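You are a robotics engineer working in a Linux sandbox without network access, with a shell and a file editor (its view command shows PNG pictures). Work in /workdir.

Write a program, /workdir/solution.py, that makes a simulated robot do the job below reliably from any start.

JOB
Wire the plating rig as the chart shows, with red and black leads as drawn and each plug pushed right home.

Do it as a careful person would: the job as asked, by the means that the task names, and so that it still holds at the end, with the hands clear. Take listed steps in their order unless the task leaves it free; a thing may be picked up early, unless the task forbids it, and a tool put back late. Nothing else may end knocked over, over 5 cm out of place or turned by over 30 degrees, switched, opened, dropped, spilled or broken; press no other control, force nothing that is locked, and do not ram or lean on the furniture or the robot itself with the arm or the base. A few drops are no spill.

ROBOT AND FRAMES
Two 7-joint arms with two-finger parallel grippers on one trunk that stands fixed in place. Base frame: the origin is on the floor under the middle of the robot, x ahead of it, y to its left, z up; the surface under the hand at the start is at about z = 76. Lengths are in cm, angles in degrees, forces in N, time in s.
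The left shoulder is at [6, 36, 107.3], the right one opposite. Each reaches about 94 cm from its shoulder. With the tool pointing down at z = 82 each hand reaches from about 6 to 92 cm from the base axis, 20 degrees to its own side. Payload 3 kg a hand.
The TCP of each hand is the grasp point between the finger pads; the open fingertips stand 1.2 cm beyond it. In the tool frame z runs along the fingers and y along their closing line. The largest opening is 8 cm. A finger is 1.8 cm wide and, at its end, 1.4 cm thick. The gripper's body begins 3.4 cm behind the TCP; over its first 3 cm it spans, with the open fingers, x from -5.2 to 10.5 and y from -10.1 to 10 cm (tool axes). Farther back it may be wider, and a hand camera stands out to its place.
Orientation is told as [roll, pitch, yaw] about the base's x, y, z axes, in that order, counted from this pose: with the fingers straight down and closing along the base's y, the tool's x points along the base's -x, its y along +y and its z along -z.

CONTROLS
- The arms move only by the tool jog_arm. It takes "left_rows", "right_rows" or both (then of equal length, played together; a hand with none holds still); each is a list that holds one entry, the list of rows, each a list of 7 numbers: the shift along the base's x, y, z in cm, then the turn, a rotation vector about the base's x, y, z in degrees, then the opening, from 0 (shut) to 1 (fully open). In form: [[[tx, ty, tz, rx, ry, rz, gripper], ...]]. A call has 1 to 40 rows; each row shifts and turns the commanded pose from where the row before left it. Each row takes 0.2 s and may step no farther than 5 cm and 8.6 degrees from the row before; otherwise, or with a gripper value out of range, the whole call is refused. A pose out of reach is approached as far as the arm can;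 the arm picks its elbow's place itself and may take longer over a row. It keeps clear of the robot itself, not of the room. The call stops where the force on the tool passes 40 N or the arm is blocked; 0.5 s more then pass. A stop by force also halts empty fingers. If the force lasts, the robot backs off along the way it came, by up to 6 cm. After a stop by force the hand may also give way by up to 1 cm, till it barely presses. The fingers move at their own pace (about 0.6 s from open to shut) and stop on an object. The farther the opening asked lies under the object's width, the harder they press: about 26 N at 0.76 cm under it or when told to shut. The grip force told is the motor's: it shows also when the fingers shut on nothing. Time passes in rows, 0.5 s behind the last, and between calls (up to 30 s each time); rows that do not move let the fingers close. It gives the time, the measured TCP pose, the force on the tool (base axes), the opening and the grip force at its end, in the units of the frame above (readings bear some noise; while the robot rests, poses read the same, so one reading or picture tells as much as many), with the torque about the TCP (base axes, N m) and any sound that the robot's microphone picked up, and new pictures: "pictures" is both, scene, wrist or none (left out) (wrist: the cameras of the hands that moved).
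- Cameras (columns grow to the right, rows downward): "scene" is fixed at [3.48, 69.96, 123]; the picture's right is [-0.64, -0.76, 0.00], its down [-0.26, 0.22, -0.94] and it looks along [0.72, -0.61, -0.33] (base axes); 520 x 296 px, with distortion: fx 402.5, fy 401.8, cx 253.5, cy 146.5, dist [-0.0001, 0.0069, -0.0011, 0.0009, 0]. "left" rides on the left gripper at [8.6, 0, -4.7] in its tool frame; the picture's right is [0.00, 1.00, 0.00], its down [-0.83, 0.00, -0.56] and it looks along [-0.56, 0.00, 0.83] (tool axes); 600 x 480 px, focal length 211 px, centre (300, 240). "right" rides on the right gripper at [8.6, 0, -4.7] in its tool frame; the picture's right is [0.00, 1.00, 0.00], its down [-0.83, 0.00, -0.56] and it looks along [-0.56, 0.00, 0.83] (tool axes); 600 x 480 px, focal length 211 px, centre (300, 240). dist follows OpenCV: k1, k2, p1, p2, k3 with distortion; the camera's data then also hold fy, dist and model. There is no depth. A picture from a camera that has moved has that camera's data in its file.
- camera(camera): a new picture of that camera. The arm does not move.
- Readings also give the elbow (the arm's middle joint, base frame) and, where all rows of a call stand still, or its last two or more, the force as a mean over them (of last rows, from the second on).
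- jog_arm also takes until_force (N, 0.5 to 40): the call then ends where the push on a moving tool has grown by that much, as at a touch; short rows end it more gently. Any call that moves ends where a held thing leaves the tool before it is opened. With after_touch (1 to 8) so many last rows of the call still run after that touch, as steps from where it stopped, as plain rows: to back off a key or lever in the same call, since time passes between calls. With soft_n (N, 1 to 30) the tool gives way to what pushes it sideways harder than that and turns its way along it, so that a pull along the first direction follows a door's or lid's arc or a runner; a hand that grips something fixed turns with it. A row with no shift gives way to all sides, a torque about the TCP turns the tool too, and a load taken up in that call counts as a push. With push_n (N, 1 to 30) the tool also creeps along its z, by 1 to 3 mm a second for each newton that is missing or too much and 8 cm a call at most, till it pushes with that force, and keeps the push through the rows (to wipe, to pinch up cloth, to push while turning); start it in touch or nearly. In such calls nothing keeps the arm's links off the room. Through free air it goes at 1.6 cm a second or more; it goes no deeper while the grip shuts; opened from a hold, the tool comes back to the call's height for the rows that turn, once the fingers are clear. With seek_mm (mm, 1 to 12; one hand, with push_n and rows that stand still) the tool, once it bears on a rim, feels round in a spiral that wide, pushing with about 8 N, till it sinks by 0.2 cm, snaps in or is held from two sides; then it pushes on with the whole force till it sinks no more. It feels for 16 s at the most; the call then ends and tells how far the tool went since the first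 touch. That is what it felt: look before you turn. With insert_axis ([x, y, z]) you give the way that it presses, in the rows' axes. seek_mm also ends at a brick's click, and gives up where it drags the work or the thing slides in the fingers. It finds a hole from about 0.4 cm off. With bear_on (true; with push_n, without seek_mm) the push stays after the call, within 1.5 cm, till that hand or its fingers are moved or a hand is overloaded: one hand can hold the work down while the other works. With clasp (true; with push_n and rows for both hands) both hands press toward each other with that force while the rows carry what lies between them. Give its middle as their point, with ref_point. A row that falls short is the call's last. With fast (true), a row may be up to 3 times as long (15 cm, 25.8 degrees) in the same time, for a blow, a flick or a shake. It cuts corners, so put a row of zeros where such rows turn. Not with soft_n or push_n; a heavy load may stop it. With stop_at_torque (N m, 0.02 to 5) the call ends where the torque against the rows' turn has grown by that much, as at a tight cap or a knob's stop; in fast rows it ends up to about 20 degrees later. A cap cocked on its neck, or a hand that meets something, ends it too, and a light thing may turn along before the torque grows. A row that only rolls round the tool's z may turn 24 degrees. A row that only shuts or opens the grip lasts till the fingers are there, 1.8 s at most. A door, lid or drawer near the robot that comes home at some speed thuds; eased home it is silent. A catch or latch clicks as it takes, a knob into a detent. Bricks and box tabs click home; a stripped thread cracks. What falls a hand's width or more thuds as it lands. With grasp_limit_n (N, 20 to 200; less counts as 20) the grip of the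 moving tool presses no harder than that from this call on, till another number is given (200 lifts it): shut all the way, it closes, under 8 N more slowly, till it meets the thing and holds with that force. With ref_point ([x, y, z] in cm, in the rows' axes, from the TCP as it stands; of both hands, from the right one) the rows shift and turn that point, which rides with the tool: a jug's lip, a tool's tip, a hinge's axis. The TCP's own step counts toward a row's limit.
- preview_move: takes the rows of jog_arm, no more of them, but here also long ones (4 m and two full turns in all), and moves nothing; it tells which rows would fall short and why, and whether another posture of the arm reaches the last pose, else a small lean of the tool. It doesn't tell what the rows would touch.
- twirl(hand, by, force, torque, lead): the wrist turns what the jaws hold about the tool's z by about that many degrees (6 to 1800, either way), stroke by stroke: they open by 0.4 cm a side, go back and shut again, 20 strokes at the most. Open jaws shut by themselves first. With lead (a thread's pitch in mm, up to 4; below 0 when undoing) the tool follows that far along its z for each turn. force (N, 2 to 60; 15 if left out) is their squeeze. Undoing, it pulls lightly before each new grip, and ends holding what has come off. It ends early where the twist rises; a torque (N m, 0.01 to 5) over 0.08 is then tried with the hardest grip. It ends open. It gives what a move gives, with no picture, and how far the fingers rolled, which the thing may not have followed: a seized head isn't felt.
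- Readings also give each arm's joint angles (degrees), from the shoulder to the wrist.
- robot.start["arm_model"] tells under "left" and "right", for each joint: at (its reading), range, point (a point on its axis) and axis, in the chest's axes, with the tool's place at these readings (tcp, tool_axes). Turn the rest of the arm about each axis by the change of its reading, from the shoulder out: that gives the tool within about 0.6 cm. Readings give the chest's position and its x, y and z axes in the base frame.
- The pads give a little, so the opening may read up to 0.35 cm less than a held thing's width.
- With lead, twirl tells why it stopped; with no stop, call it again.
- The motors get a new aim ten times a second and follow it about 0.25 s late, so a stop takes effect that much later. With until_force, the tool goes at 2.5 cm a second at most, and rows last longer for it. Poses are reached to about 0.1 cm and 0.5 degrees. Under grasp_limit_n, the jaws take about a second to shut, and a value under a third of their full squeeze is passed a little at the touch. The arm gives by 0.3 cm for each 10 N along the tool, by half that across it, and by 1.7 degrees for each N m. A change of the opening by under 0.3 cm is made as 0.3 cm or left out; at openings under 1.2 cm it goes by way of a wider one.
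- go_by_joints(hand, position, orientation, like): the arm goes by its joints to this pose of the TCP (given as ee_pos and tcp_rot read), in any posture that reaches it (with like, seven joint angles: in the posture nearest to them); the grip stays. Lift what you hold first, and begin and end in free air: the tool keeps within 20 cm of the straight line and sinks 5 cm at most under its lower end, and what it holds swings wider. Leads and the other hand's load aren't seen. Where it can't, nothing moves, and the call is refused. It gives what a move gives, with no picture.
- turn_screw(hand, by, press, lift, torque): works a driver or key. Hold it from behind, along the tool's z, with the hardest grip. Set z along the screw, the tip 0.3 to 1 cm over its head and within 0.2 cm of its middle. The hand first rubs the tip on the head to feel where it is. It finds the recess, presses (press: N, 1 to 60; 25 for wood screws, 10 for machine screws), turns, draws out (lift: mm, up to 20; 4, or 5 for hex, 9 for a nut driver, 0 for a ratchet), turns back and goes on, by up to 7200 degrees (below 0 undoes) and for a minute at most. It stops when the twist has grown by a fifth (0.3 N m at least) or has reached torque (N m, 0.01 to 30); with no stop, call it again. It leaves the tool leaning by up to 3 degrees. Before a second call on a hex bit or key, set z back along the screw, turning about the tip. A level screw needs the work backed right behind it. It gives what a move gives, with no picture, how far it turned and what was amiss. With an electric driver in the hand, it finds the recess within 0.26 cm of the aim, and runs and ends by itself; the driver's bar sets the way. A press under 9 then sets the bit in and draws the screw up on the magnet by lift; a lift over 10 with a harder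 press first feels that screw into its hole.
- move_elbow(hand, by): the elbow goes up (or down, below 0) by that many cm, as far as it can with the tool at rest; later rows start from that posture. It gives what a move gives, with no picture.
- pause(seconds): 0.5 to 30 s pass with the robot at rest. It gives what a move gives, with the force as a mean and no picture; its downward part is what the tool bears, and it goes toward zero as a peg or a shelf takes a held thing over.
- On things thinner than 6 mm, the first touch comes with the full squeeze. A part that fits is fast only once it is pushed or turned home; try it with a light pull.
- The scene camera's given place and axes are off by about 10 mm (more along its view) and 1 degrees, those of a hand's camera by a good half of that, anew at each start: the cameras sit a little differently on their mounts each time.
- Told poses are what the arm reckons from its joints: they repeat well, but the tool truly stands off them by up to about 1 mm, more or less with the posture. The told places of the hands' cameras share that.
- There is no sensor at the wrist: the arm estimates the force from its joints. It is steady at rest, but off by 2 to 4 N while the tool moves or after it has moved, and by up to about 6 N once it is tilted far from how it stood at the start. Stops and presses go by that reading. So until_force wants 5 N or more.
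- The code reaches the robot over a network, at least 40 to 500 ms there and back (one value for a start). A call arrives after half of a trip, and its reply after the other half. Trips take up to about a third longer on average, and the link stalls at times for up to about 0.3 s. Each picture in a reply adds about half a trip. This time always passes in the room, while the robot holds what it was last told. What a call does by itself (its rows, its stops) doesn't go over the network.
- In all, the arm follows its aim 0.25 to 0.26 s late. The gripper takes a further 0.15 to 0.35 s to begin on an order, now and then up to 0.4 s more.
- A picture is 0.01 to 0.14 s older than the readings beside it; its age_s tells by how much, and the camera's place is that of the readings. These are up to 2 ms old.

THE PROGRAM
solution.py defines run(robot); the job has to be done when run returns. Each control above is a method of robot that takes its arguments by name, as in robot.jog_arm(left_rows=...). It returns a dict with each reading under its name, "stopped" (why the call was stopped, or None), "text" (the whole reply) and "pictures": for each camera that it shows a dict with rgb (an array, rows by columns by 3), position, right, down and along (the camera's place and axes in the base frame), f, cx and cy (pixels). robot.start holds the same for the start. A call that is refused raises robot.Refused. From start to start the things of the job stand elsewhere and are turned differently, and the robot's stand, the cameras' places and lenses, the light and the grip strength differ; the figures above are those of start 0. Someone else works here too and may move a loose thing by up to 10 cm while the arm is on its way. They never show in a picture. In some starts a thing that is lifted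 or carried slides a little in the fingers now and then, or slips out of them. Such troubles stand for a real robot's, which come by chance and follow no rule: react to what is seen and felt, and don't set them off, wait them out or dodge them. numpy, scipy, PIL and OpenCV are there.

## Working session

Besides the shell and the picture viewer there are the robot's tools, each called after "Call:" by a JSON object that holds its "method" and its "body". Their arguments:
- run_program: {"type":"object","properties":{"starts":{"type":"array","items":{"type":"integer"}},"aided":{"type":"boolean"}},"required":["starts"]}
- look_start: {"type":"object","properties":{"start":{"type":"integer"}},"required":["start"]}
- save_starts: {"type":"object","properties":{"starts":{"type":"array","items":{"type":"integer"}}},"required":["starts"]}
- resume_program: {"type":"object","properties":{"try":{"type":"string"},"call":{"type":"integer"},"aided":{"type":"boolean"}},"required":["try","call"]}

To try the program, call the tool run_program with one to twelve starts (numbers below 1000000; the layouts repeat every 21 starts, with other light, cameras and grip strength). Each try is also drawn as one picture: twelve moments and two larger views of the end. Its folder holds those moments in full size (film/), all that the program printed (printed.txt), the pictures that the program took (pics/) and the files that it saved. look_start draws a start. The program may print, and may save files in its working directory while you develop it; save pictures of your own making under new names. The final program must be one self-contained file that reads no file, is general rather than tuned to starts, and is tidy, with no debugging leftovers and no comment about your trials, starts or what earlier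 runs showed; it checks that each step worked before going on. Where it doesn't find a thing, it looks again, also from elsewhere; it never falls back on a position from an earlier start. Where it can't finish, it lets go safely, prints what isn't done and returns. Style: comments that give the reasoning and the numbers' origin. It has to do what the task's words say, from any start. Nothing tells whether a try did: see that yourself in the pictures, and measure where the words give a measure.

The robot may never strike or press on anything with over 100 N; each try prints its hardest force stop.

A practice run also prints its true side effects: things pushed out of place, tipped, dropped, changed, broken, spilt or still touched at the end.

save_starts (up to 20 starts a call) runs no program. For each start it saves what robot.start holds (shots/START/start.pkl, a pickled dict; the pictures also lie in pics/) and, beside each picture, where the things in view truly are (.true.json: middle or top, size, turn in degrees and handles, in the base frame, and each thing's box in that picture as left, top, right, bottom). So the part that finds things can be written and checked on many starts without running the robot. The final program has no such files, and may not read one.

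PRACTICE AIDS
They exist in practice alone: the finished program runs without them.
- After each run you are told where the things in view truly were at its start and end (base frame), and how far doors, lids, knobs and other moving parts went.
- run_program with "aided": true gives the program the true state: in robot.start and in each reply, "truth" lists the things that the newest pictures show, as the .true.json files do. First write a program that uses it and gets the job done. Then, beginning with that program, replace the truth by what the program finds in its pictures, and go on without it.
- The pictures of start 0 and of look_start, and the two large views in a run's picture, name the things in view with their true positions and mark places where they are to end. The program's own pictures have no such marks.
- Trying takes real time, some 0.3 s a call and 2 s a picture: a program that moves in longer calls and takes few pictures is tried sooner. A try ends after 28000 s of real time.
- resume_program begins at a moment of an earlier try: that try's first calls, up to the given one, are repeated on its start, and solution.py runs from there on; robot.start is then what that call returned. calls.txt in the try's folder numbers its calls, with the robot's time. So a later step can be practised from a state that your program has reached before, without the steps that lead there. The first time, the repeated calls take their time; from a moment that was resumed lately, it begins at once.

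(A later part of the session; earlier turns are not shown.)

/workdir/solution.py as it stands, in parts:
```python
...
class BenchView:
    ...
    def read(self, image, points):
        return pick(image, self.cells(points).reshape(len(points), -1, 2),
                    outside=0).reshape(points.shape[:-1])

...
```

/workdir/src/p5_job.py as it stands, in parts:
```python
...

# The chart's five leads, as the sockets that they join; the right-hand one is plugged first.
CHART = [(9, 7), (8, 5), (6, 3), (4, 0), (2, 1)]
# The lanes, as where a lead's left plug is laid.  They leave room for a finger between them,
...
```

Call:
{"method": "run_program", "body": {"starts": [8013,7341,7467,6165,7173,7488,7509,7551], "aided": true}}

```text
start 8013: the program ran to its end; ended at 411 s after 203 calls; force stops 0; side effects: pl red2 b is still touched; picture: runs/053_start8013/film.png
truly, at the start (base frame, cm): red lead middle [62.3, 3.2, 76.3]; red plug middle [61.8, 23.4, 76.6], turned 1.0 degrees; red plug middle [62.2, -17.0, 76.7], turned 177.0 degrees; black lead middle [66.8, 9.4, 76.4]; black plug middle [67.6, 29.6, 76.6], turned -3.0 degrees; black plug middle [65.3, -10.8, 76.6], turned 177.0 degrees; red lead middle [67.6, -1.9, 76.3]; red plug middle [68.7, 18.3, 76.6], turned 177.0 degrees; red plug middle [66.6, -22.1, 76.6], turned -2.0 degrees; black lead middle [69.7, 6.0, 76.5]; black plug middle [70.9, 25.9, 76.6], turned 1.0 degrees; black plug middle [62.2, -12.1, 77.2], turned 146.0 degrees; red lead middle [72.7, -4.4, 76.3]; red plug middle [74.1, 15.7, 76.6], turned 176.0 degrees; red plug middle [71.5, -24.6, 76.6], turned -5.0 degrees; plating rig middle [82.8, 3.0, 81.1], turned -90.0 degrees
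truly, at the end (base frame, cm): red lead middle [75.3, 57.7, 76.3]; red plug middle [75.5, 37.5, 76.6], turned 0.0 degrees; red plug middle [70.8, 42.4, 76.7], turned 12.0 degrees; red lead middle [67.5, -5.2, 79.1]; red plug middle [70.0, 14.4, 76.7], turned -8.0 degrees; red plug middle [66.9, -24.5, 84.0], turned -175.0 degrees; caliper jaw middle [86.1, -34.3, 77.0], slid to -0.0 (shut 0.0, open 13.0); slide caliper middle [87.7, -41.0, 76.2], turned -90.0 degrees; ball peen hammer middle [98.5, -30.0, 77.5], turned 90.0 degrees; plating rig middle [82.8, 3.0, 81.1], turned -90.0 degrees; right wing nut middle [98.0, -6.0, 81.1], turned to -0.0 degrees (shut 0.0, open 1440.0); stud board middle [98.0, -2.0, 79.4], turned -90.0 degrees; left wing nut middle [98.0, 2.0, 81.1], turned to -0.0 degrees (shut 0.0, open 1440.0)
truly, parts that move: caliper jaw slides from 0 (shut) to 130 (open) mm: -0 at the start, -0 to -0 on the way, -0 at the end; right wing nut turns from 0 (shut) to 1440 (open) degrees: -0 at the start, -0 to -0 on the way, -0 at the end; left wing nut turns from 0 (shut) to 1440 (open) degrees: -0 at the start, -0 to -0 on the way, -0 at the end
troubles 0 rakes 3 relays 0 snaps 0 thuds 0 untwist 1 edge ['0.00', '0.00', '0.00', '0.00'] repush 0

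start 7341: the program ran to its end; ended at 439 s after 203 calls; force stops 0; side effects: pl red2 b is still touched; picture: runs/053_start7341/film.png
truly, at the start (base frame, cm): red lead middle [62.3, 3.2, 76.3]; red plug middle [61.8, 23.4, 76.6], turned 1.0 degrees; red plug middle [62.2, -17.0, 76.7], turned 177.0 degrees; black lead middle [66.8, 9.4, 76.4]; black plug middle [67.6, 29.6, 76.6], turned -3.0 degrees; black plug middle [65.3, -10.8, 76.6], turned 177.0 degrees; red lead middle [67.6, -1.9, 76.3]; red plug middle [68.7, 18.3, 76.6], turned 177.0 degrees; red plug middle [66.6, -22.1, 76.6], turned -2.0 degrees; black lead middle [69.7, 6.1, 76.5]; black plug middle [70.9, 25.9, 76.6], turned 1.0 degrees; black plug middle [62.2, -12.1, 77.2], turned 146.0 degrees; red lead middle [72.7, -4.4, 76.3]; red plug middle [74.1, 15.7, 76.6], turned 176.0 degrees; red plug middle [71.5, -24.6, 76.6], turned -5.0 degrees; caliper jaw middle [86.1, -34.3, 77.0], slid to -0.0 (shut 0.0, open 13.0)
truly, at the end (base frame, cm): red lead middle [75.3, 57.6, 76.3]; red plug middle [75.3, 37.4, 76.6], turned 1.0 degrees; black lead middle [64.2, 68.8, 76.3]; black plug middle [64.6, 48.6, 76.7], turned 177.0 degrees; red lead middle [71.3, 62.3, 76.3]; red plug middle [71.1, 42.1, 76.7], turned 10.0 degrees; black lead middle [67.7, 65.2, 76.3]; black plug middle [67.6, 45.0, 76.7], turned 170.0 degrees; red lead middle [67.6, -5.2, 79.0]; red plug middle [70.0, 14.5, 76.7], turned -7.0 degrees; red plug middle [66.9, -24.4, 84.0], turned 169.0 degrees; caliper jaw middle [86.1, -34.3, 77.0], slid to -0.0 (shut 0.0, open 13.0); slide caliper middle [87.7, -41.0, 76.2], turned -90.0 degrees; ball peen hammer middle [98.5, -30.0, 77.5], turned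 90.0 degrees; plating rig middle [82.8, 3.0, 81.1], turned -90.0 degrees; right wing nut middle [98.0, -6.0, 81.1], turned to -0.0 degrees (shut 0.0, open 1440.0)
truly, parts that move: caliper jaw slides from 0 (shut) to 130 (open) mm: -0 at the start, -0 to -0 on the way, -0 at the end; right wing nut turns from 0 (shut) to 1440 (open) degrees: -0 at the start, -0 to -0 on the way, -0 at the end
troubles 0 rakes 3 relays 0 snaps 0 thuds 0 untwist 1 edge ['0.00', '0.00', '0.00', '0.00'] repush 0

start 7467: the program ran to its end; ended at 436 s after 203 calls; force stops 0; side effects: pl red2 b is still touched; picture: runs/053_start7467/film.png
truly, at the start (base frame, cm): red lead middle [62.3, 3.2, 76.3]; red plug middle [61.8, 23.4, 76.6], turned 1.0 degrees; red plug middle [62.2, -17.0, 76.7], turned 177.0 degrees; black lead middle [66.8, 9.4, 76.4]; black plug middle [67.6, 29.6, 76.6], turned -3.0 degrees; black plug middle [65.3, -10.8, 76.6], turned 177.0 degrees; red lead middle [67.6, -1.9, 76.3]; red plug middle [68.7, 18.3, 76.6], turned 177.0 degrees; red plug middle [66.6, -22.1, 76.6], turned -2.0 degrees; black lead middle [69.7, 6.0, 76.5]; black plug middle [70.9, 25.9, 76.6], turned 1.0 degrees; black plug middle [62.2, -12.1, 77.2], turned 146.0 degrees; red lead middle [72.7, -4.4, 76.3]; red plug middle [74.1, 15.7, 76.6], turned 176.0 degrees; red plug middle [71.5, -24.6, 76.6], turned -5.0 degrees; wiring chart middle [94.2, 29.5, 89.6], turned -90.0 degrees
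truly, at the end (base frame, cm): red lead middle [75.2, 57.5, 76.3]; red plug middle [75.3, 37.3, 76.6], turned 1.0 degrees; red plug middle [71.2, 42.1, 76.7], turned 3.0 degrees; red lead middle [67.5, -5.1, 79.0]; red plug middle [70.0, 14.5, 76.7], turned -8.0 degrees; red plug middle [66.8, -24.4, 84.0], turned 177.0 degrees; caliper jaw middle [86.1, -34.3, 77.0], slid to -0.0 (shut 0.0, open 13.0); slide caliper middle [87.7, -41.0, 76.2], turned -90.0 degrees; ball peen hammer middle [98.5, -30.0, 77.5], turned 90.0 degrees; plating rig middle [82.8, 3.0, 81.1], turned -90.0 degrees; right wing nut middle [98.0, -6.0, 81.1], turned to -0.0 degrees (shut 0.0, open 1440.0); stud board middle [98.0, -2.0, 79.4], turned -90.0 degrees; left wing nut middle [98.0, 2.0, 81.1], turned to -0.0 degrees (shut 0.0, open 1440.0)
truly, parts that move: caliper jaw slides from 0 (shut) to 130 (open) mm: -0 at the start, -0 to -0 on the way, -0 at the end; right wing nut turns from 0 (shut) to 1440 (open) degrees: -0 at the start, -0 to -0 on the way, -0 at the end; left wing nut turns from 0 (shut) to 1440 (open) degrees: -0 at the start, -0 to -0 on the way, -0 at the end
troubles 0 rakes 3 relays 0 snaps 0 thuds 0 untwist 1 edge ['0.00', '0.00', '0.00', '0.00'] repush 0

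start 6165: the program ran to its end; ended at 418 s after 203 calls; force stops 0; side effects: pl red2 b is still touched; picture: runs/053_start6165/film.png
truly, at the start (base frame, cm): red lead middle [62.3, 3.2, 76.3]; red plug middle [61.8, 23.4, 76.6], turned 1.0 degrees; red plug middle [62.2, -17.0, 76.7], turned 177.0 degrees; black lead middle [66.8, 9.4, 76.4]; black plug middle [67.6, 29.6, 76.6], turned -3.0 degrees; black plug middle [65.3, -10.8, 76.6], turned 177.0 degrees; red lead middle [67.6, -1.9, 76.3]; red plug middle [68.7, 18.3, 76.6], turned 177.0 degrees; red plug middle [66.6, -22.1, 76.6], turned -2.0 degrees; black lead middle [69.7, 6.0, 76.5]; black plug middle [70.9, 25.9, 76.6], turned 1.0 degrees; black plug middle [62.2, -12.1, 77.2], turned 146.0 degrees; red lead middle [72.7, -4.4, 76.3]; red plug middle [74.1, 15.7, 76.6], turned 176.0 degrees; red plug middle [71.5, -24.6, 76.6], turned -5.0 degrees; caliper jaw middle [86.1, -34.3, 77.0], slid to -0.0 (shut 0.0, open 13.0)
truly, at the end (base frame, cm): red lead middle [75.4, 57.5, 76.3]; red lead middle [71.4, 62.3, 76.3]; red lead middle [67.7, -5.1, 79.0]; red plug middle [69.9, 14.6, 76.7], turned -6.0 degrees; red plug middle [67.0, -24.4, 83.9], turned -175.0 degrees; caliper jaw middle [86.1, -34.3, 77.0], slid to -0.0 (shut 0.0, open 13.0); slide caliper middle [87.7, -41.0, 76.2], turned -90.0 degrees; ball peen hammer middle [98.5, -30.0, 77.5], turned 90.0 degrees; plating rig middle [82.8, 3.0, 81.1], turned -90.0 degrees; right wing nut middle [98.0, -6.0, 81.1], turned to -0.0 degrees (shut 0.0, open 1440.0); stud board middle [98.0, -2.0, 79.4], turned -90.0 degrees; left wing nut middle [98.0, 2.0, 81.1], turned to -0.0 degrees (shut 0.0, open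 1440.0)
truly, parts that move: caliper jaw slides from 0 (shut) to 130 (open) mm: -0 at the start, -0 to -0 on the way, -0 at the end; right wing nut turns from 0 (shut) to 1440 (open) degrees: -0 at the start, -0 to -0 on the way, -0 at the end; left wing nut turns from 0 (shut) to 1440 (open) degrees: -0 at the start, -0 to -0 on the way, -0 at the end
troubles 0 rakes 3 relays 0 snaps 0 thuds 0 untwist 1 edge ['0.00', '0.00', '0.00', '0.00'] repush 0

start 7173: the program ran to its end; ended at 426 s after 203 calls; force stops 0; side effects: pl red2 b is still touched; picture: runs/053_start7173/film.png
truly, at the start (base frame, cm): red lead middle [62.3, 3.2, 76.3]; red plug middle [61.8, 23.4, 76.6], turned 1.0 degrees; red plug middle [62.2, -17.0, 76.7], turned 177.0 degrees; black lead middle [66.8, 9.4, 76.4]; black plug middle [67.6, 29.6, 76.6], turned -3.0 degrees; black plug middle [65.3, -10.8, 76.6], turned 177.0 degrees; red lead middle [67.6, -1.9, 76.3]; red plug middle [68.7, 18.3, 76.6], turned 177.0 degrees; red plug middle [66.6, -22.1, 76.6], turned -2.0 degrees; black lead middle [69.7, 6.0, 76.5]; black plug middle [70.9, 25.9, 76.6], turned 1.0 degrees; black plug middle [62.2, -12.1, 77.2], turned 146.0 degrees; red lead middle [72.7, -4.4, 76.3]; red plug middle [74.1, 15.7, 76.6], turned 176.0 degrees; red plug middle [71.5, -24.6, 76.6], turned -5.0 degrees; wiring chart middle [94.2, 29.5, 89.6], turned -90.0 degrees
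truly, at the end (base frame, cm): red lead middle [75.2, 57.7, 76.3]; red plug middle [71.1, 42.2, 76.7], turned 30.0 degrees; red lead middle [67.4, -5.0, 79.0]; red plug middle [70.0, 14.6, 76.7], turned -6.0 degrees; red plug middle [66.9, -24.3, 83.9], turned 22.0 degrees; caliper jaw middle [86.1, -34.3, 77.0], slid to -0.0 (shut 0.0, open 13.0); slide caliper middle [87.7, -41.0, 76.2], turned -90.0 degrees; ball peen hammer middle [98.5, -30.0, 77.5], turned 90.0 degrees; plating rig middle [82.8, 3.0, 81.1], turned -90.0 degrees; right wing nut middle [98.0, -6.0, 81.1], turned to -0.0 degrees (shut 0.0, open 1440.0); stud board middle [98.0, -2.0, 79.4], turned -90.0 degrees
truly, parts that move: caliper jaw slides from 0 (shut) to 130 (open) mm: -0 at the start, -0 to -0 on the way, -0 at the end; right wing nut turns from 0 (shut) to 1440 (open) degrees: -0 at the start, -0 to -0 on the way, -0 at the end
troubles 0 rakes 3 relays 0 snaps 0 thuds 0 untwist 1 edge ['0.00', '0.00', '0.00', '0.00'] repush 0

start 7488: the program ran to its end; ended at 370 s after 193 calls; force stops 0; side effects: pl red2 b is still touched; picture: runs/053_start7488/film.png
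truly, at the start (base frame, cm): red lead middle [62.3, 3.2, 76.3]; red plug middle [61.8, 23.4, 76.6], turned 1.0 degrees; red plug middle [62.2, -17.0, 76.7], turned 177.0 degrees; black lead middle [66.8, 9.4, 76.4]; black plug middle [67.6, 29.6, 76.6], turned -3.0 degrees; black plug middle [65.3, -10.8, 76.6], turned 177.0 degrees; red lead middle [67.6, -1.9, 76.3]; red plug middle [68.7, 18.3, 76.6], turned 177.0 degrees; red plug middle [66.6, -22.1, 76.6], turned -2.0 degrees; black lead middle [69.7, 6.0, 76.5]; black plug middle [70.9, 25.9, 76.6], turned 1.0 degrees; black plug middle [62.2, -12.1, 77.2], turned 146.0 degrees; red lead middle [72.7, -4.4, 76.3]; red plug middle [74.1, 15.7, 76.6], turned 176.0 degrees; red plug middle [71.5, -24.6, 76.6], turned -5.0 degrees
truly, at the end (base frame, cm): red lead middle [75.4, 57.6, 76.3]; red plug middle [75.5, 37.4, 76.6], turned 1.0 degrees; red plug middle [71.4, 42.6, 76.7], turned 155.0 degrees; black plug middle [68.5, 45.2, 76.7], turned -178.0 degrees; red lead middle [67.5, -5.1, 79.0]; red plug middle [70.0, 14.6, 76.7], turned -8.0 degrees; red plug middle [66.8, -24.3, 83.9], turned 173.0 degrees; caliper jaw middle [86.1, -34.3, 77.0], slid to -0.0 (shut 0.0, open 13.0); slide caliper middle [87.7, -41.0, 76.2], turned -90.0 degrees; ball peen hammer middle [98.5, -30.0, 77.5], turned 90.0 degrees; plating rig middle [82.8, 3.0, 81.1], turned -90.0 degrees; right wing nut middle [98.0, -6.0, 81.1], turned to -0.0 degrees (shut 0.0, open 1440.0); stud board middle [98.0, -2.0, 79.4], turned -90.0 degrees; left wing nut middle [98.0, 2.0, 81.1], turned to -0.0 degrees (shut 0.0, open 1440.0)
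truly, parts that move: caliper jaw slides from 0 (shut) to 130 (open) mm: -0 at the start, -0 to -0 on the way, -0 at the end; right wing nut turns from 0 (shut) to 1440 (open) degrees: -0 at the start, -0 to -0 on the way, -0 at the end; left wing nut turns from 0 (shut) to 1440 (open) degrees: -0 at the start, -0 to -0 on the way, -0 at the end
troubles 0 rakes 2 relays 0 snaps 0 thuds 0 untwist 1 edge ['0.00', '0.00', '0.00', '0.00'] repush 0

start 7509: the program ran to its end; ended at 397 s after 203 calls; force stops 0; side effects: pl red2 b is still touched; picture: runs/053_start7509/film.png
truly, at the start (base frame, cm): red lead middle [62.3, 3.2, 76.3]; red plug middle [61.8, 23.4, 76.6], turned 1.0 degrees; red plug middle [62.2, -17.0, 76.7], turned 177.0 degrees; black lead middle [66.8, 9.4, 76.4]; black plug middle [67.6, 29.6, 76.6], turned -3.0 degrees; black plug middle [65.3, -10.8, 76.6], turned 177.0 degrees; red lead middle [67.6, -1.9, 76.3]; red plug middle [68.7, 18.3, 76.6], turned 177.0 degrees; red plug middle [66.6, -22.1, 76.6], turned -2.0 degrees; black lead middle [69.7, 6.0, 76.5]; black plug middle [70.9, 25.9, 76.6], turned 1.0 degrees; black plug middle [62.2, -12.1, 77.2], turned 146.0 degrees; red lead middle [72.7, -4.4, 76.3]; red plug middle [74.1, 15.7, 76.6], turned 176.0 degrees; red plug middle [71.5, -24.6, 76.6], turned -5.0 degrees
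truly, at the end (base frame, cm): red lead middle [75.1, 57.5, 76.3]; red plug middle [75.3, 37.3, 76.6], turned 1.0 degrees; black plug middle [64.3, 48.5, 76.7], turned 176.0 degrees; red lead middle [71.3, 62.6, 76.3]; red plug middle [71.1, 42.4, 76.7], turned 3.0 degrees; black lead middle [67.6, 65.4, 76.3]; black plug middle [67.6, 45.2, 76.7], turned 175.0 degrees; red lead middle [67.4, -5.2, 79.0]; red plug middle [69.9, 14.4, 76.7], turned -9.0 degrees; red plug middle [66.9, -24.5, 83.9], turned -177.0 degrees; caliper jaw middle [86.1, -34.3, 77.0], slid to -0.0 (shut 0.0, open 13.0); slide caliper middle [87.7, -41.0, 76.2], turned -90.0 degrees; ball peen hammer middle [98.5, -30.0, 77.5], turned 90.0 degrees; plating rig middle [82.8, 3.0, 81.1], turned -90.0 degrees; right wing nut middle [98.0, -6.0, 81.1], turned to -0.0 degrees (shut 0.0, open 1440.0); stud board middle [98.0, -2.0, 79.4], turned -90.0 degrees
truly, parts that move: caliper jaw slides from 0 (shut) to 130 (open) mm: -0 at the start, -0 to -0 on the way, -0 at the end; right wing nut turns from 0 (shut) to 1440 (open) degrees: -0 at the start, -0 to -0 on the way, -0 at the end
troubles 0 rakes 3 relays 0 snaps 0 thuds 0 untwist 1 edge ['0.00', '0.00', '0.00', '0.00'] repush 0

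start 7551: the program ran to its end; ended at 394 s after 203 calls; force stops 0; side effects: pl red2 b is still touched; picture: runs/053_start7551/film.png
truly, at the start (base frame, cm): red lead middle [62.3, 3.2, 76.3]; red plug middle [61.8, 23.4, 76.6], turned 1.0 degrees; red plug middle [62.2, -17.0, 76.7], turned 177.0 degrees; black lead middle [66.8, 9.4, 76.4]; black plug middle [67.6, 29.6, 76.6], turned -3.0 degrees; black plug middle [65.3, -10.8, 76.6], turned 177.0 degrees; red lead middle [67.6, -1.9, 76.3]; red plug middle [68.7, 18.3, 76.6], turned 177.0 degrees; red plug middle [66.6, -22.1, 76.6], turned -2.0 degrees; black lead middle [69.7, 6.1, 76.5]; black plug middle [70.9, 25.9, 76.6], turned 1.0 degrees; black plug middle [62.2, -12.1, 77.2], turned 146.0 degrees; red lead middle [72.7, -4.4, 76.3]; red plug middle [74.1, 15.7, 76.6], turned 176.0 degrees; red plug middle [71.5, -24.6, 76.6], turned -5.0 degrees; wiring chart middle [94.2, 29.5, 89.6], turned -90.0 degrees
truly, at the end (base frame, cm): red lead middle [75.2, 57.8, 76.3]; red plug middle [75.5, 37.6, 76.6], turned 1.0 degrees; red plug middle [71.1, 42.3, 76.7], turned 3.0 degrees; red lead middle [67.6, -5.3, 78.9]; red plug middle [70.0, 14.3, 76.7], turned -7.0 degrees; red plug middle [66.9, -24.6, 83.9], turned 175.0 degrees; caliper jaw middle [86.1, -34.3, 77.0], slid to -0.0 (shut 0.0, open 13.0); slide caliper middle [87.7, -41.0, 76.2], turned -90.0 degrees; ball peen hammer middle [98.5, -30.0, 77.5], turned 90.0 degrees; plating rig middle [82.8, 3.0, 81.1], turned -90.0 degrees; right wing nut middle [98.0, -6.0, 81.1], turned to -0.0 degrees (shut 0.0, open 1440.0); stud board middle [98.0, -2.0, 79.4], turned -90.0 degrees; left wing nut middle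 [98.0, 2.0, 81.1], turned to -0.0 degrees (shut 0.0, open 1440.0)
truly, parts that move: caliper jaw slides from 0 (shut) to 130 (open) mm: -0 at the start, -0 to -0 on the way, -0 at the end; right wing nut turns from 0 (shut) to 1440 (open) degrees: -0 at the start, -0 to -0 on the way, -0 at the end; left wing nut turns from 0 (shut) to 1440 (open) degrees: -0 at the start, -0 to -0 on the way, -0 at the end
troubles 0 rakes 3 relays 0 snaps 0 thuds 0 untwist 1 edge ['0.00', '0.00', '0.00', '0.00'] repush 0
```

```bash
cd /workdir && python3 - <<'E'
p='src/p5_job.py'; s=open(p).read()
old="# The chart's five leads, as the sockets that they join; the right-hand one is plugged first.\n"
new="# The five leads, copied from the chart as the sockets that they join, the right-hand one first.\n"
assert old in s; open(p,'w').write(s.replace(old,new))
E
awk 'length>100' src/*.py; dev/mk.sh && cp solution.py final_v8.py && rm -rf src_v10 && cp -r src src_v10; wc -l solution.py; grep -n "truth\|open(\|pickle\|_Stop\|_wrap" solution.py; tail -8 solution.py; ls runs | grep -c "_start90[0-9][0-9]$"
```

```text
1505 solution.py
        try:
            job.park(hand)
        except Trouble as trouble:
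            job.recover(trouble)
    if wanting:
        print("not done: no plug is right home in", ", ".join(SOCKET_NAMES[k] for k in wanting))
    else:
        print("done: all five leads are plugged in as the chart shows")
0
```

Call:
{"method": "run_program", "body": {"starts": [9019,9020,9021,9022,9023,9024,9025,9026,9027,9028,9029]}}

```text
start 9019: the program ran to its end; ended at 866 s after 428 calls; force stops 0; side effects: none; picture: runs/054_start9019/film.png
truly, at the start (base frame, cm): red lead middle [68.8, -9.6, 76.4]; red plug middle [62.8, 9.6, 76.6], turned -164.0 degrees; red plug middle [70.5, -29.4, 76.6], turned -7.0 degrees; black lead middle [65.0, 12.4, 76.5]; black plug middle [66.3, 32.6, 76.6], turned 180.0 degrees; black plug middle [62.3, -7.6, 76.6], turned -14.0 degrees; red lead middle [67.8, 3.7, 76.3]; red plug middle [68.0, 23.8, 76.6], turned 178.0 degrees; red plug middle [64.3, -16.0, 76.6], turned -19.0 degrees; black lead middle [75.4, 6.6, 76.3]; black plug middle [74.3, 26.8, 76.6], turned -174.0 degrees; black plug middle [76.7, -13.5, 76.6], turned 6.0 degrees; red lead middle [72.2, -2.0, 76.4]; red plug middle [62.8, 15.2, 76.7], turned -131.0 degrees; red plug middle [75.9, -21.6, 76.6], turned 5.0 degrees
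truly, at the end (base frame, cm): red lead middle [68.7, 18.1, 77.8]; red plug middle [77.8, 6.5, 79.8], turned 94.0 degrees; black lead middle [67.6, 4.7, 77.8]; black plug middle [77.7, 13.7, 79.8], turned 89.0 degrees; black plug middle [77.8, -3.7, 79.8], turned 90.0 degrees; red lead middle [67.7, -7.5, 78.0]; red plug middle [77.8, 1.9, 79.8], turned -89.0 degrees; red plug middle [77.8, -16.5, 79.8], turned 98.0 degrees; black lead middle [67.1, -14.8, 77.9]; black plug middle [77.7, -8.3, 79.8], turned -89.0 degrees; black plug middle [77.8, -21.1, 79.8], turned -94.0 degrees; red lead middle [66.9, 21.2, 77.9]; red plug middle [77.7, 25.2, 79.8], turned -88.0 degrees; red plug middle [77.7, 18.3, 79.8], turned -97.0 degrees
truly, parts that move: caliper jaw slides from 0 (shut) to 130 (open) mm: -0 at the start, -0 to -0 on the way, -0 at the end
a black plug is home in TANK CATHODE
a black plug is home in RHEOSTAT IN
a red plug is home in TANK ANODE
a red plug is home in AMMETER OUT
a black plug is home in RHEOSTAT OUT
a black plug is home in POWER SUPPLY MINUS
a red plug is home in AMMETER IN
a red plug is home in SWITCH BOX OUT
a red plug is home in POWER SUPPLY PLUS
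a red plug is home in SWITCH BOX IN
done: all five leads are plugged in as the chart shows

start 9020: the program ran to its end; ended at 877 s after 443 calls; force stops 0; side effects: none; picture: runs/054_start9020/film.png
truly, at the start (base frame, cm): red lead middle [61.9, -9.2, 76.3]; red plug middle [61.4, 11.0, 76.6], turned -179.0 degrees; red plug middle [62.6, -29.4, 76.6], turned 2.0 degrees; black lead middle [75.3, 3.0, 76.3]; black plug middle [74.7, 23.1, 76.6], turned 179.0 degrees; black plug middle [75.8, -17.2, 76.6], turned 7.0 degrees; red lead middle [65.0, 0.3, 76.3]; red plug middle [63.0, 20.3, 76.6], turned -175.0 degrees; red plug middle [67.3, -19.8, 76.6], turned 7.0 degrees; black lead middle [70.7, 4.5, 76.3]; black plug middle [70.3, 24.7, 76.6], turned 173.0 degrees; black plug middle [71.1, -15.7, 76.6], turned 10.0 degrees; red lead middle [72.8, -7.1, 76.4]; red plug middle [65.2, 11.0, 76.6], turned -141.0 degrees; red plug middle [74.2, -27.0, 76.6], turned -1.0 degrees; plating rig middle [82.8, -2.0, 81.1], turned -90.0 degrees
truly, at the end (base frame, cm): red lead middle [67.6, -12.7, 78.1]; red plug middle [77.8, -3.1, 79.8], turned -89.0 degrees; red plug middle [77.8, -21.5, 79.8], turned -93.0 degrees; black lead middle [67.1, -19.8, 77.9]; black plug middle [77.8, -13.3, 79.8], turned -89.0 degrees; black plug middle [77.8, -26.1, 79.8], turned -92.0 degrees; red lead middle [66.9, 16.3, 78.0]; red plug middle [77.8, 20.2, 79.8], turned -88.0 degrees; red plug middle [77.8, 13.3, 79.8], turned 91.0 degrees; black lead middle [67.6, -0.1, 77.9]; black plug middle [77.8, 8.7, 79.8], turned -89.0 degrees; black plug middle [77.8, -8.7, 79.8], turned -93.0 degrees; red lead middle [68.6, 12.8, 78.0]; red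 plug middle [77.8, 24.8, 79.8], turned -89.0 degrees; red plug middle [77.8, 1.5, 79.8], turned -91.0 degrees
truly, parts that move: caliper jaw slides from 0 (shut) to 130 (open) mm: -0 at the start, -0 to -0 on the way, -0 at the end
a black plug is home in TANK CATHODE
a black plug is home in RHEOSTAT IN
a red plug is home in TANK ANODE
a red plug is home in AMMETER OUT
a black plug is home in RHEOSTAT OUT
a black plug is home in POWER SUPPLY MINUS
a red plug is home in AMMETER IN
a red plug is home in SWITCH BOX OUT
a red plug is home in POWER SUPPLY PLUS
a red plug is home in SWITCH BOX IN
done: all five leads are plugged in as the chart shows

start 9021: the program ran to its end; ended at 963 s after 470 calls; force stops 0; side effects: none; picture: runs/054_start9021/film.png
truly, at the start (base frame, cm): red lead middle [62.3, 3.2, 76.3]; red plug middle [61.8, 23.4, 76.6], turned 1.0 degrees; red plug middle [62.2, -17.0, 76.7], turned 177.0 degrees; black lead middle [66.8, 9.4, 76.4]; black plug middle [67.6, 29.6, 76.6], turned -3.0 degrees; black plug middle [65.3, -10.8, 76.6], turned 177.0 degrees; red lead middle [67.6, -1.9, 76.3]; red plug middle [68.7, 18.3, 76.6], turned 177.0 degrees; red plug middle [66.6, -22.1, 76.6], turned -2.0 degrees; black lead middle [69.7, 6.0, 76.5]; black plug middle [70.9, 25.9, 76.6], turned 1.0 degrees; black plug middle [62.2, -12.1, 77.2], turned 146.0 degrees; red lead middle [72.7, -4.4, 76.3]; red plug middle [74.1, 15.7, 76.6], turned 176.0 degrees; red plug middle [71.5, -24.6, 76.6], turned -5.0 degrees; caliper jaw middle [86.1, -34.3, 77.0], slid to -0.0 (shut 0.0, open 13.0)
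truly, at the end (base frame, cm): red lead middle [66.9, 21.5, 77.9]; red plug middle [77.7, 25.2, 79.8], turned -82.0 degrees; red plug middle [77.8, 18.3, 79.8], turned 93.0 degrees; black lead middle [67.6, 4.7, 77.9]; black plug middle [77.8, 13.7, 79.8], turned -89.0 degrees; black plug middle [77.9, -3.7, 79.8], turned -92.0 degrees; red lead middle [68.6, 18.0, 78.0]; red plug middle [77.8, 29.8, 79.8], turned -63.0 degrees; red plug middle [77.8, 6.5, 79.8], turned 97.0 degrees; black lead middle [67.3, -14.5, 78.2]; black plug middle [77.9, -8.3, 79.8], turned 91.0 degrees; black plug middle [77.9, -21.1, 79.8], turned 88.0 degrees; red lead middle [67.8, -7.5, 77.9]; red plug middle [77.9, 1.9, 79.8], turned -89.0 degrees; red plug middle [77.9, -16.5, 79.8], turned -92.0 degrees
truly, parts that move: caliper jaw slides from 0 (shut) to 130 (open) mm: -0 at the start, -0 to -0 on the way, -0 at the end; right wing nut turns from 0 (shut) to 1440 (open) degrees: -0 at the start, -0 to -0 on the way, -0 at the end; washer on the stud slides from 0 (shut) to 7 (open) mm: 0 at the start, 0 to 0 on the way, 0 at the end; left wing nut turns from 0 (shut) to 1440 (open) degrees: -0 at the start, -0 to -0 on the way, -0 at the end
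a red plug is home in TANK ANODE
a red plug is home in AMMETER OUT
a black plug is home in TANK CATHODE
a black plug is home in RHEOSTAT IN
a black plug is home in RHEOSTAT OUT
a black plug is home in POWER SUPPLY MINUS
a red plug is home in AMMETER IN
a red plug is home in SWITCH BOX OUT
a red plug is home in POWER SUPPLY PLUS
a red plug is home in SWITCH BOX IN
done: all five leads are plugged in as the chart shows

start 9022: the program ran to its end; ended at 939 s after 450 calls; force stops 0; side effects: none; picture: runs/054_start9022/film.png
truly, at the start (base frame, cm): red lead middle [62.9, -14.5, 76.3]; red plug middle [61.7, 5.7, 76.6], turned -177.0 degrees; red plug middle [64.2, -34.7, 76.6], turned 4.0 degrees; black lead middle [65.0, 6.4, 76.3]; black plug middle [65.3, 26.5, 76.6], turned 175.0 degrees; black plug middle [64.7, -13.8, 76.6], turned 3.0 degrees; red lead middle [69.4, -12.7, 76.3]; red plug middle [68.7, 7.5, 76.6], turned -178.0 degrees; red plug middle [70.4, -32.9, 76.6], turned 4.0 degrees; black lead middle [70.6, -3.2, 76.3]; black plug middle [70.4, 17.0, 76.6], turned 1.0 degrees; black plug middle [71.6, -23.4, 76.6], turned -173.0 degrees; red lead middle [74.4, -12.9, 76.3]; red plug middle [74.4, 7.3, 76.6], turned 180.0 degrees; red plug middle [74.5, -33.1, 76.6], turned 1.0 degrees; wiring chart middle [94.2, 19.5, 89.6], turned -90.0 degrees
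truly, at the end (base frame, cm): red lead middle [66.9, 11.2, 77.9]; red plug middle [77.8, 15.2, 79.8], turned -87.0 degrees; red plug middle [77.8, 8.3, 79.8], turned 94.0 degrees; black lead middle [67.6, -5.2, 77.9]; black plug middle [77.8, 3.7, 79.8], turned -88.0 degrees; black plug middle [77.8, -13.7, 79.8], turned 95.0 degrees; red lead middle [68.6, 8.1, 78.0]; red plug middle [77.6, 19.8, 79.8], turned -92.0 degrees; red plug middle [77.8, -3.5, 79.8], turned -89.0 degrees; black lead middle [67.2, -24.4, 78.0]; black plug middle [77.8, -18.3, 79.8], turned 90.0 degrees; black plug middle [77.8, -31.1, 79.8], turned 90.0 degrees; red lead middle [67.7, -17.2, 78.1]; red plug middle [77.8, -8.1, 79.8], turned -93.0 degrees; red plug middle [77.8, -26.5, 79.8], turned -89.0 degrees
truly, parts that move: caliper jaw slides from 0 (shut) to 130 (open) mm: -0 at the start, -0 to -0 on the way, -0 at the end
a red plug is home in TANK ANODE
a red plug is home in AMMETER OUT
a black plug is home in TANK CATHODE
a black plug is home in RHEOSTAT IN
a black plug is home in RHEOSTAT OUT
a black plug is home in POWER SUPPLY MINUS
a red plug is home in AMMETER IN
a red plug is home in SWITCH BOX OUT
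a red plug is home in POWER SUPPLY PLUS
a red plug is home in SWITCH BOX IN
done: all five leads are plugged in as the chart shows

start 9023: the program ran to its end; ended at 856 s after 426 calls; force stops 0; side effects: none; picture: runs/054_start9023/film.png
truly, at the start (base frame, cm): red lead middle [65.3, 1.4, 76.5]; red plug middle [76.6, 16.6, 76.8], turned 130.0 degrees; red plug middle [62.6, -17.9, 76.6], turned -2.0 degrees; black lead middle [64.4, 16.9, 76.3]; black plug middle [62.6, 37.0, 76.6], turned -177.0 degrees; black plug middle [63.9, -3.1, 76.6], turned -12.0 degrees; red lead middle [67.2, -0.5, 76.3]; red plug middle [68.5, 19.7, 76.6], turned 175.0 degrees; red plug middle [65.8, -20.6, 76.6], turned -3.0 degrees; black lead middle [73.5, 11.8, 76.3]; black plug middle [76.2, 31.7, 76.6], turned 178.0 degrees; black plug middle [72.8, -8.1, 76.6], turned 149.0 degrees; red lead middle [74.5, 4.0, 76.3]; red plug middle [74.3, 24.2, 76.7], turned -165.0 degrees; red plug middle [74.6, -16.2, 76.6], turned 1.0 degrees; plating rig middle [82.8, 8.0, 81.1], turned -90.0 degrees
truly, at the end (base frame, cm): red lead middle [68.5, 23.0, 78.2]; red plug middle [77.7, 34.8, 79.8], turned -89.0 degrees; red plug middle [77.7, 11.5, 79.8], turned 91.0 degrees; black lead middle [67.5, 9.9, 77.9]; black plug middle [77.7, 18.7, 79.8], turned -89.0 degrees; black plug middle [77.7, 1.3, 79.8], turned -104.0 degrees; red lead middle [66.8, 26.6, 78.2]; red plug middle [77.7, 30.2, 79.8], turned -91.0 degrees; red plug middle [77.7, 23.3, 79.8], turned -90.0 degrees; black lead middle [67.1, -9.8, 77.9]; black plug middle [77.7, -3.3, 79.8], turned -89.0 degrees; black plug middle [77.7, -16.1, 79.8], turned -92.0 degrees; red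 lead middle [67.6, -2.5, 78.1]; red plug middle [77.7, 6.9, 79.8], turned -88.0 degrees; red plug middle [77.7, -11.5, 79.8], turned 91.0 degrees
truly, parts that move: caliper jaw slides from 0 (shut) to 130 (open) mm: -0 at the start, -0 to -0 on the way, -0 at the end; right wing nut turns from 0 (shut) to 1440 (open) degrees: -0 at the start, -0 to -0 on the way, -0 at the end; left wing nut turns from 0 (shut) to 1440 (open) degrees: -0 at the start, -0 to -0 on the way, -0 at the end
a black plug is home in TANK CATHODE
a black plug is home in RHEOSTAT IN
a red plug is home in TANK ANODE
a red plug is home in AMMETER OUT
a black plug is home in RHEOSTAT OUT
a black plug is home in POWER SUPPLY MINUS
a red plug is home in AMMETER IN
a red plug is home in SWITCH BOX OUT
a red plug is home in POWER SUPPLY PLUS
a red plug is home in SWITCH BOX IN
done: all five leads are plugged in as the chart shows

start 9024: the program ran to its end; ended at 914 s after 454 calls; force stops 0; side effects: none; picture: runs/054_start9024/film.png
truly, at the start (base frame, cm): red lead middle [62.9, -7.0, 76.3]; red plug middle [63.3, 13.2, 76.6], turned 179.0 degrees; red plug middle [62.8, -27.2, 76.6], turned 0.0 degrees; black lead middle [67.9, 8.6, 76.3]; black plug middle [69.7, 28.8, 76.6], turned 175.0 degrees; black plug middle [66.2, -11.5, 76.6], turned -5.0 degrees; red lead middle [68.1, -1.1, 76.4]; red plug middle [67.2, 19.0, 76.6], turned -175.0 degrees; red plug middle [68.7, -21.3, 76.6], turned 1.0 degrees; black lead middle [73.7, 2.2, 76.3]; black plug middle [75.9, 22.3, 76.6], turned 172.0 degrees; black plug middle [72.2, -18.0, 76.6], turned -5.0 degrees; red lead middle [74.9, -10.1, 76.3]; red plug middle [77.5, 9.9, 76.6], turned -6.0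 degrees; red plug middle [72.5, -30.2, 76.6], turned 175.0 degrees; wiring chart middle [94.2, 24.5, 89.6], turned -90.0 degrees
truly, at the end (base frame, cm): red lead middle [66.9, 16.4, 78.0]; red plug middle [77.8, 20.2, 79.8], turned 86.0 degrees; red plug middle [77.8, 13.3, 79.8], turned 91.0 degrees; black lead middle [67.5, -0.3, 77.9]; black plug middle [77.8, 8.7, 79.8], turned -89.0 degrees; black plug middle [77.7, -8.7, 79.8], turned -92.0 degrees; red lead middle [68.6, 12.8, 78.0]; red plug middle [77.8, 24.8, 79.8], turned -89.0 degrees; red plug middle [77.8, 1.5, 79.8], turned -93.0 degrees; black lead middle [67.1, -19.8, 77.9]; black plug middle [77.7, -13.3, 79.8], turned -90.0 degrees; black plug middle [77.7, -26.1, 79.8], turned -92.0 degrees; red lead middle [67.7, -12.4, 77.8]; red plug middle [77.7, -3.1, 79.8], turned 87.0 degrees; red plug middle [77.7, -21.5, 79.8], turned 91.0 degrees
truly, parts that move: caliper jaw slides from 0 (shut) to 130 (open) mm: -0 at the start, -0 to -0 on the way, -0 at the end
a red plug is home in TANK ANODE
a red plug is home in AMMETER OUT
a black plug is home in TANK CATHODE
a black plug is home in RHEOSTAT IN
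a black plug is home in RHEOSTAT OUT
a black plug is home in POWER SUPPLY MINUS
a red plug is home in AMMETER IN
a red plug is home in SWITCH BOX OUT
a red plug is home in POWER SUPPLY PLUS
a red plug is home in SWITCH BOX IN
done: all five leads are plugged in as the chart shows

start 9025: the program ran to its end; ended at 904 s after 456 calls; force stops 0; side effects: none; picture: runs/054_start9025/film.png
truly, at the start (base frame, cm): red lead middle [63.4, -5.3, 76.3]; red plug middle [62.9, 14.9, 76.6], turned -179.0 degrees; red plug middle [64.1, -25.5, 76.6], turned 2.0 degrees; black lead middle [64.9, 7.7, 76.3]; black plug middle [64.0, 27.9, 76.6], turned 179.0 degrees; black plug middle [65.7, -12.5, 76.6], turned 5.0 degrees; red lead middle [67.7, -1.0, 76.3]; red plug middle [67.8, 19.2, 76.6], turned 179.0 degrees; red plug middle [67.8, -21.2, 76.6], turned 0.0 degrees; black lead middle [72.6, 7.9, 76.3]; black plug middle [74.4, 28.0, 76.6], turned 171.0 degrees; black plug middle [70.9, -12.3, 76.6], turned -1.0 degrees; red lead middle [73.8, -6.1, 76.3]; red plug middle [76.0, 14.0, 76.6], turned 173.0 degrees; red plug middle [71.7, -26.2, 76.6], turned -6.0 degrees; caliper jaw middle [86.1, -34.3, 77.0], slid to -0.0 (shut 0.0, open 13.0)
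truly, at the end (base frame, cm): red lead middle [66.9, 21.4, 78.0]; red plug middle [77.8, 18.3, 79.8], turned 91.0 degrees; black lead middle [67.6, 5.1, 77.8]; black plug middle [77.8, 13.7, 79.8], turned 89.0 degrees; black plug middle [77.8, -3.7, 79.8], turned 90.0 degrees; red lead middle [68.6, 18.1, 78.0]; red plug middle [77.8, 6.5, 79.8], turned -94.0 degrees; black lead middle [67.1, -14.8, 77.9]; black plug middle [77.8, -8.3, 79.8], turned -86.0 degrees; black plug middle [77.8, -21.1, 79.8], turned 100.0 degrees; red lead middle [67.7, -7.5, 77.8]; red plug middle [77.8, 1.9, 79.8], turned -87.0 degrees; red plug middle [77.6, -16.5, 79.8], turned 97.0 degrees
truly, parts that move: caliper jaw slides from 0 (shut) to 130 (open) mm: -0 at the start, -0 to -0 on the way, -0 at the end; right wing nut turns from 0 (shut) to 1440 (open) degrees: -0 at the start, -0 to -0 on the way, -0 at the end; left wing nut turns from 0 (shut) to 1440 (open) degrees: -0 at the start, -0 to -0 on the way, -0 at the end; washer on the stud slides from 0 (shut) to 7 (open) mm: 0 at the start, 0 to 0 on the way, 0 at the end
a red plug is home in TANK ANODE
a red plug is home in AMMETER OUT
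a black plug is home in TANK CATHODE
a black plug is home in RHEOSTAT IN
a black plug is home in RHEOSTAT OUT
a black plug is home in POWER SUPPLY MINUS
a red plug is home in AMMETER IN
a red plug is home in SWITCH BOX OUT
a red plug is home in POWER SUPPLY PLUS
a red plug is home in SWITCH BOX IN
done: all five leads are plugged in as the chart shows

start 9026: the program ran to its end; ended at 995 s after 501 calls; force stops 0; side effects: none; picture: runs/054_start9026/film.png
truly, at the start (base frame, cm): red lead middle [62.8, -8.9, 76.3]; red plug middle [62.1, 11.3, 76.6], turned -178.0 degrees; red plug middle [63.7, -29.1, 76.6], turned 3.0 degrees; black lead middle [64.7, 4.8, 76.3]; black plug middle [64.3, 25.0, 76.6], turned 177.0 degrees; black plug middle [65.0, -15.4, 76.6], turned 4.0 degrees; red lead middle [69.9, -10.2, 76.3]; red plug middle [69.1, 10.0, 76.6], turned -178.0 degrees; red plug middle [71.1, -30.4, 76.6], turned 3.0 degrees; black lead middle [70.9, 5.6, 76.3]; black plug middle [71.0, 25.8, 76.6], turned 172.0 degrees; black plug middle [71.8, -14.6, 76.6], turned 26.0 degrees; red lead middle [75.6, -7.0, 76.3]; red plug middle [75.0, 13.2, 76.6], turned -179.0 degrees; red plug middle [76.3, -27.2, 76.6], turned 2.0 degrees; caliper jaw middle [86.1, -39.3, 77.0], slid to -0.0 (shut 0.0, open 13.0)
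truly, at the end (base frame, cm): red lead middle [67.0, 16.0, 77.9]; red plug middle [77.8, 20.2, 79.8], turned -88.0 degrees; red plug middle [77.9, 13.3, 79.8], turned -93.0 degrees; black lead middle [67.4, -20.1, 78.1]; black plug middle [78.1, -13.3, 79.8], turned -90.0 degrees; black plug middle [78.0, -26.1, 79.8], turned -89.0 degrees; red lead middle [68.7, 13.0, 77.9]; red plug middle [77.8, 24.7, 79.8], turned -85.0 degrees; red plug middle [78.0, 1.5, 79.8], turned 92.0 degrees; black lead middle [67.8, -0.2, 77.8]; black plug middle [77.9, 8.7, 79.8], turned -88.0 degrees; black plug middle [78.0, -8.7, 79.8], turned 95.0 degrees; red lead middle [68.0, -12.5, 77.8]; red plug middle [78.0, -3.1, 79.8], turned -88.0 degrees; red plug middle [78.1, -21.5, 79.8], turned 102.0 degrees
truly, parts that move: caliper jaw slides from 0 (shut) to 130 (open) mm: -0 at the start, -0 to -0 on the way, -0 at the end
a red plug is home in TANK ANODE
a red plug is home in AMMETER OUT
a black plug is home in TANK CATHODE
a black plug is home in RHEOSTAT OUT
a black plug is home in POWER SUPPLY MINUS
a red plug is home in AMMETER IN
a red plug is home in SWITCH BOX OUT
a red plug is home in POWER SUPPLY PLUS
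a red plug is home in SWITCH BOX IN
done: all five leads are plugged in as the chart shows

start 9027: the program ran to its end; ended at 1095 s after 467 calls; force stops 0; side effects: none; picture: runs/054_start9027/film.png
truly, at the start (base frame, cm): red lead middle [61.5, 1.7, 76.3]; red plug middle [61.9, 21.9, 76.6], turned 179.0 degrees; red plug middle [61.4, -18.5, 76.6], turned 0.0 degrees; black lead middle [64.1, 16.1, 76.3]; black plug middle [62.9, 36.2, 76.6], turned -177.0 degrees; black plug middle [65.5, -4.1, 76.6], turned 4.0 degrees; red lead middle [68.6, -1.0, 76.3]; red plug middle [64.8, 18.6, 76.6], turned -162.0 degrees; red plug middle [69.3, -21.2, 76.6], turned 0.0 degrees; black lead middle [70.2, 12.3, 76.3]; black plug middle [69.3, 32.5, 76.6], turned 175.0 degrees; black plug middle [71.0, -7.9, 76.6], turned 15.0 degrees; red lead middle [73.6, 1.2, 76.3]; red plug middle [74.6, 21.4, 76.6], turned 177.0 degrees; red plug middle [72.7, -19.0, 76.6], turned -2.0 degrees; plating rig middle [82.8, 8.0, 81.1], turned -90.0 degrees
truly, at the end (base frame, cm): red lead middle [69.0, 22.6, 78.0]; red plug middle [77.9, 34.6, 79.8], turned -87.0 degrees; red plug middle [78.4, 11.3, 79.8], turned 94.0 degrees; black lead middle [68.3, 9.5, 77.9]; black plug middle [78.2, 18.5, 79.8], turned -86.0 degrees; black plug middle [78.6, 1.1, 79.8], turned 99.0 degrees; red lead middle [67.2, 25.8, 78.0]; red plug middle [78.0, 30.0, 79.8], turned -86.0 degrees; red plug middle [78.1, 23.1, 79.8], turned 105.0 degrees; black lead middle [68.3, -10.0, 78.2]; black plug middle [78.7, -3.5, 79.8], turned 92.0 degrees; black plug middle [79.0, -16.3, 79.8], turned 89.0 degrees; red lead middle [68.7, -2.8, 77.8]; red plug middle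 [78.5, 6.7, 79.8], turned -87.0 degrees; red plug middle [78.9, -11.7, 79.8], turned 103.0 degrees
truly, parts that move: caliper jaw slides from 0 (shut) to 130 (open) mm: -0 at the start, -0 to -0 on the way, -0 at the end; right wing nut turns from 0 (shut) to 1440 (open) degrees: -0 at the start, -0 to -0 on the way, -0 at the end; left wing nut turns from 0 (shut) to 1440 (open) degrees: -0 at the start, -0 to -0 on the way, -0 at the end; washer on the stud slides from 0 (shut) to 7 (open) mm: 0 at the start, 0 to 0 on the way, 0 at the end; bronze bushing slides from 0 (shut) to 18 (open) mm: 0 at the start, 0 to 0 on the way, 0 at the end
a red plug is home in TANK ANODE
a red plug is home in AMMETER OUT
a black plug is home in TANK CATHODE
a black plug is home in RHEOSTAT IN
a black plug is home in RHEOSTAT OUT
a black plug is home in POWER SUPPLY MINUS
a red plug is home in AMMETER IN
a red plug is home in SWITCH BOX OUT
a red plug is home in POWER SUPPLY PLUS
a red plug is home in SWITCH BOX IN
done: all five leads are plugged in as the chart shows

start 9028: the program ran to its end; ended at 921 s after 461 calls; force stops 0; side effects: none; picture: runs/054_start9028/film.png
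truly, at the start (base frame, cm): red lead middle [61.6, -6.2, 76.3]; red plug middle [62.0, 14.0, 76.6], turned 179.0 degrees; red plug middle [61.5, -26.4, 76.6], turned 0.0 degrees; black lead middle [64.1, 4.4, 76.3]; black plug middle [63.0, 24.6, 76.6], turned 179.0 degrees; black plug middle [65.2, -15.8, 76.6], turned 7.0 degrees; red lead middle [70.1, -4.4, 76.3]; red plug middle [69.3, 15.8, 76.6], turned -178.0 degrees; red plug middle [71.0, -24.5, 76.6], turned 3.0 degrees; black lead middle [73.0, 7.5, 76.3]; black plug middle [74.1, 27.7, 76.6], turned 173.0 degrees; black plug middle [72.0, -12.7, 76.6], turned 0.0 degrees; red lead middle [75.3, -5.0, 76.3]; red plug middle [76.2, 15.1, 76.6], turned 177.0 degrees; red plug middle [74.5, -25.2, 76.6], turned -2.0 degrees; caliper jaw middle [86.1, -34.3, 77.0], slid to -0.0 (shut 0.0, open 13.0)
truly, at the end (base frame, cm): red lead middle [66.9, 21.5, 78.0]; red plug middle [77.7, 25.2, 79.8], turned -90.0 degrees; red plug middle [77.7, 18.3, 79.8], turned 113.0 degrees; black lead middle [67.5, 4.8, 77.9]; black plug middle [77.7, 13.7, 79.8], turned -89.0 degrees; black plug middle [77.7, -3.7, 79.8], turned 97.0 degrees; red lead middle [68.6, 18.2, 78.2]; red plug middle [77.7, 29.8, 79.8], turned -96.0 degrees; red plug middle [77.7, 6.5, 79.8], turned -89.0 degrees; black lead middle [67.0, -15.1, 78.1]; black plug middle [77.7, -8.3, 79.8], turned -90.0 degrees; black plug middle [77.7, -21.1, 79.8], turned -90.0 degrees; red lead middle [67.7, -7.4, 77.8]; red plug middle [77.7, 1.9, 79.8], turned -88.0 degrees; red plug middle [77.7, -16.5, 79.8], turned 99.0 degrees
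truly, parts that move: caliper jaw slides from 0 (shut) to 130 (open) mm: -0 at the start, -0 to -0 on the way, -0 at the end
a red plug is home in TANK ANODE
a red plug is home in AMMETER OUT
a black plug is home in TANK CATHODE
a black plug is home in RHEOSTAT IN
a black plug is home in RHEOSTAT OUT
a black plug is home in POWER SUPPLY MINUS
a red plug is home in AMMETER IN
a red plug is home in SWITCH BOX OUT
a red plug is home in POWER SUPPLY PLUS
a red plug is home in SWITCH BOX IN
done: all five leads are plugged in as the chart shows

start 9029: the program ran to its end; ended at 932 s after 462 calls; force stops 0; side effects: none; picture: runs/054_start9029/film.png
truly, at the start (base frame, cm): red lead middle [62.3, -12.0, 76.3]; red plug middle [62.9, 8.2, 76.6], turned 178.0 degrees; red plug middle [61.9, -32.2, 76.6], turned -1.0 degrees; black lead middle [65.7, -5.2, 76.3]; black plug middle [66.0, 15.0, 76.6], turned 175.0 degrees; black plug middle [65.4, -25.4, 76.6], turned 3.0 degrees; red lead middle [75.1, -0.7, 76.4]; red plug middle [75.1, 19.5, 76.6], turned -180.0 degrees; red plug middle [76.7, -20.8, 76.6], turned 7.0 degrees; black lead middle [71.7, -4.0, 76.3]; black plug middle [71.7, 16.2, 76.6], turned 176.0 degrees; black plug middle [71.7, -24.2, 76.6], turned 4.0 degrees; red lead middle [75.4, -9.8, 76.3]; red plug middle [76.3, 10.0, 76.6], turned -171.0 degrees; red plug middle [74.8, -29.6, 76.6], turned 12.0 degrees; wiring chart middle [94.2, 19.5, 89.6], turned -90.0 degrees
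truly, at the end (base frame, cm): red lead middle [66.9, 11.1, 78.0]; red plug middle [77.8, 15.2, 79.8], turned -89.0 degrees; red plug middle [77.7, 8.3, 79.8], turned -90.0 degrees; black lead middle [67.6, -5.1, 77.9]; black plug middle [77.8, 3.7, 79.8], turned -89.0 degrees; black plug middle [77.8, -13.7, 79.8], turned 93.0 degrees; red lead middle [68.7, 7.9, 78.0]; red plug middle [77.8, 19.7, 79.8], turned 90.0 degrees; red plug middle [77.8, -3.5, 79.8], turned 90.0 degrees; black lead middle [67.2, -24.8, 77.9]; black plug middle [77.8, -18.3, 79.8], turned -89.0 degrees; black plug middle [77.9, -31.1, 79.8], turned -100.0 degrees; red lead middle [67.8, -17.5, 77.8]; red plug middle [77.8, -8.1, 79.8], turned -89.0 degrees; red plug middle [77.8, -26.5, 79.8], turned -164.0 degrees
truly, parts that move: caliper jaw slides from 0 (shut) to 130 (open) mm: -0 at the start, -0 to -0 on the way, -0 at the end; right wing nut turns from 0 (shut) to 1440 (open) degrees: -0 at the start, -0 to -0 on the way, -0 at the end
a red plug is home in TANK ANODE
a red plug is home in AMMETER OUT
a black plug is home in TANK CATHODE
a black plug is home in RHEOSTAT IN
a black plug is home in RHEOSTAT OUT
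a black plug is home in POWER SUPPLY MINUS
a red plug is home in AMMETER IN
a red plug is home in SWITCH BOX OUT
a red plug is home in POWER SUPPLY PLUS
a red plug is home in SWITCH BOX IN
done: all five leads are plugged in as the chart shows
```

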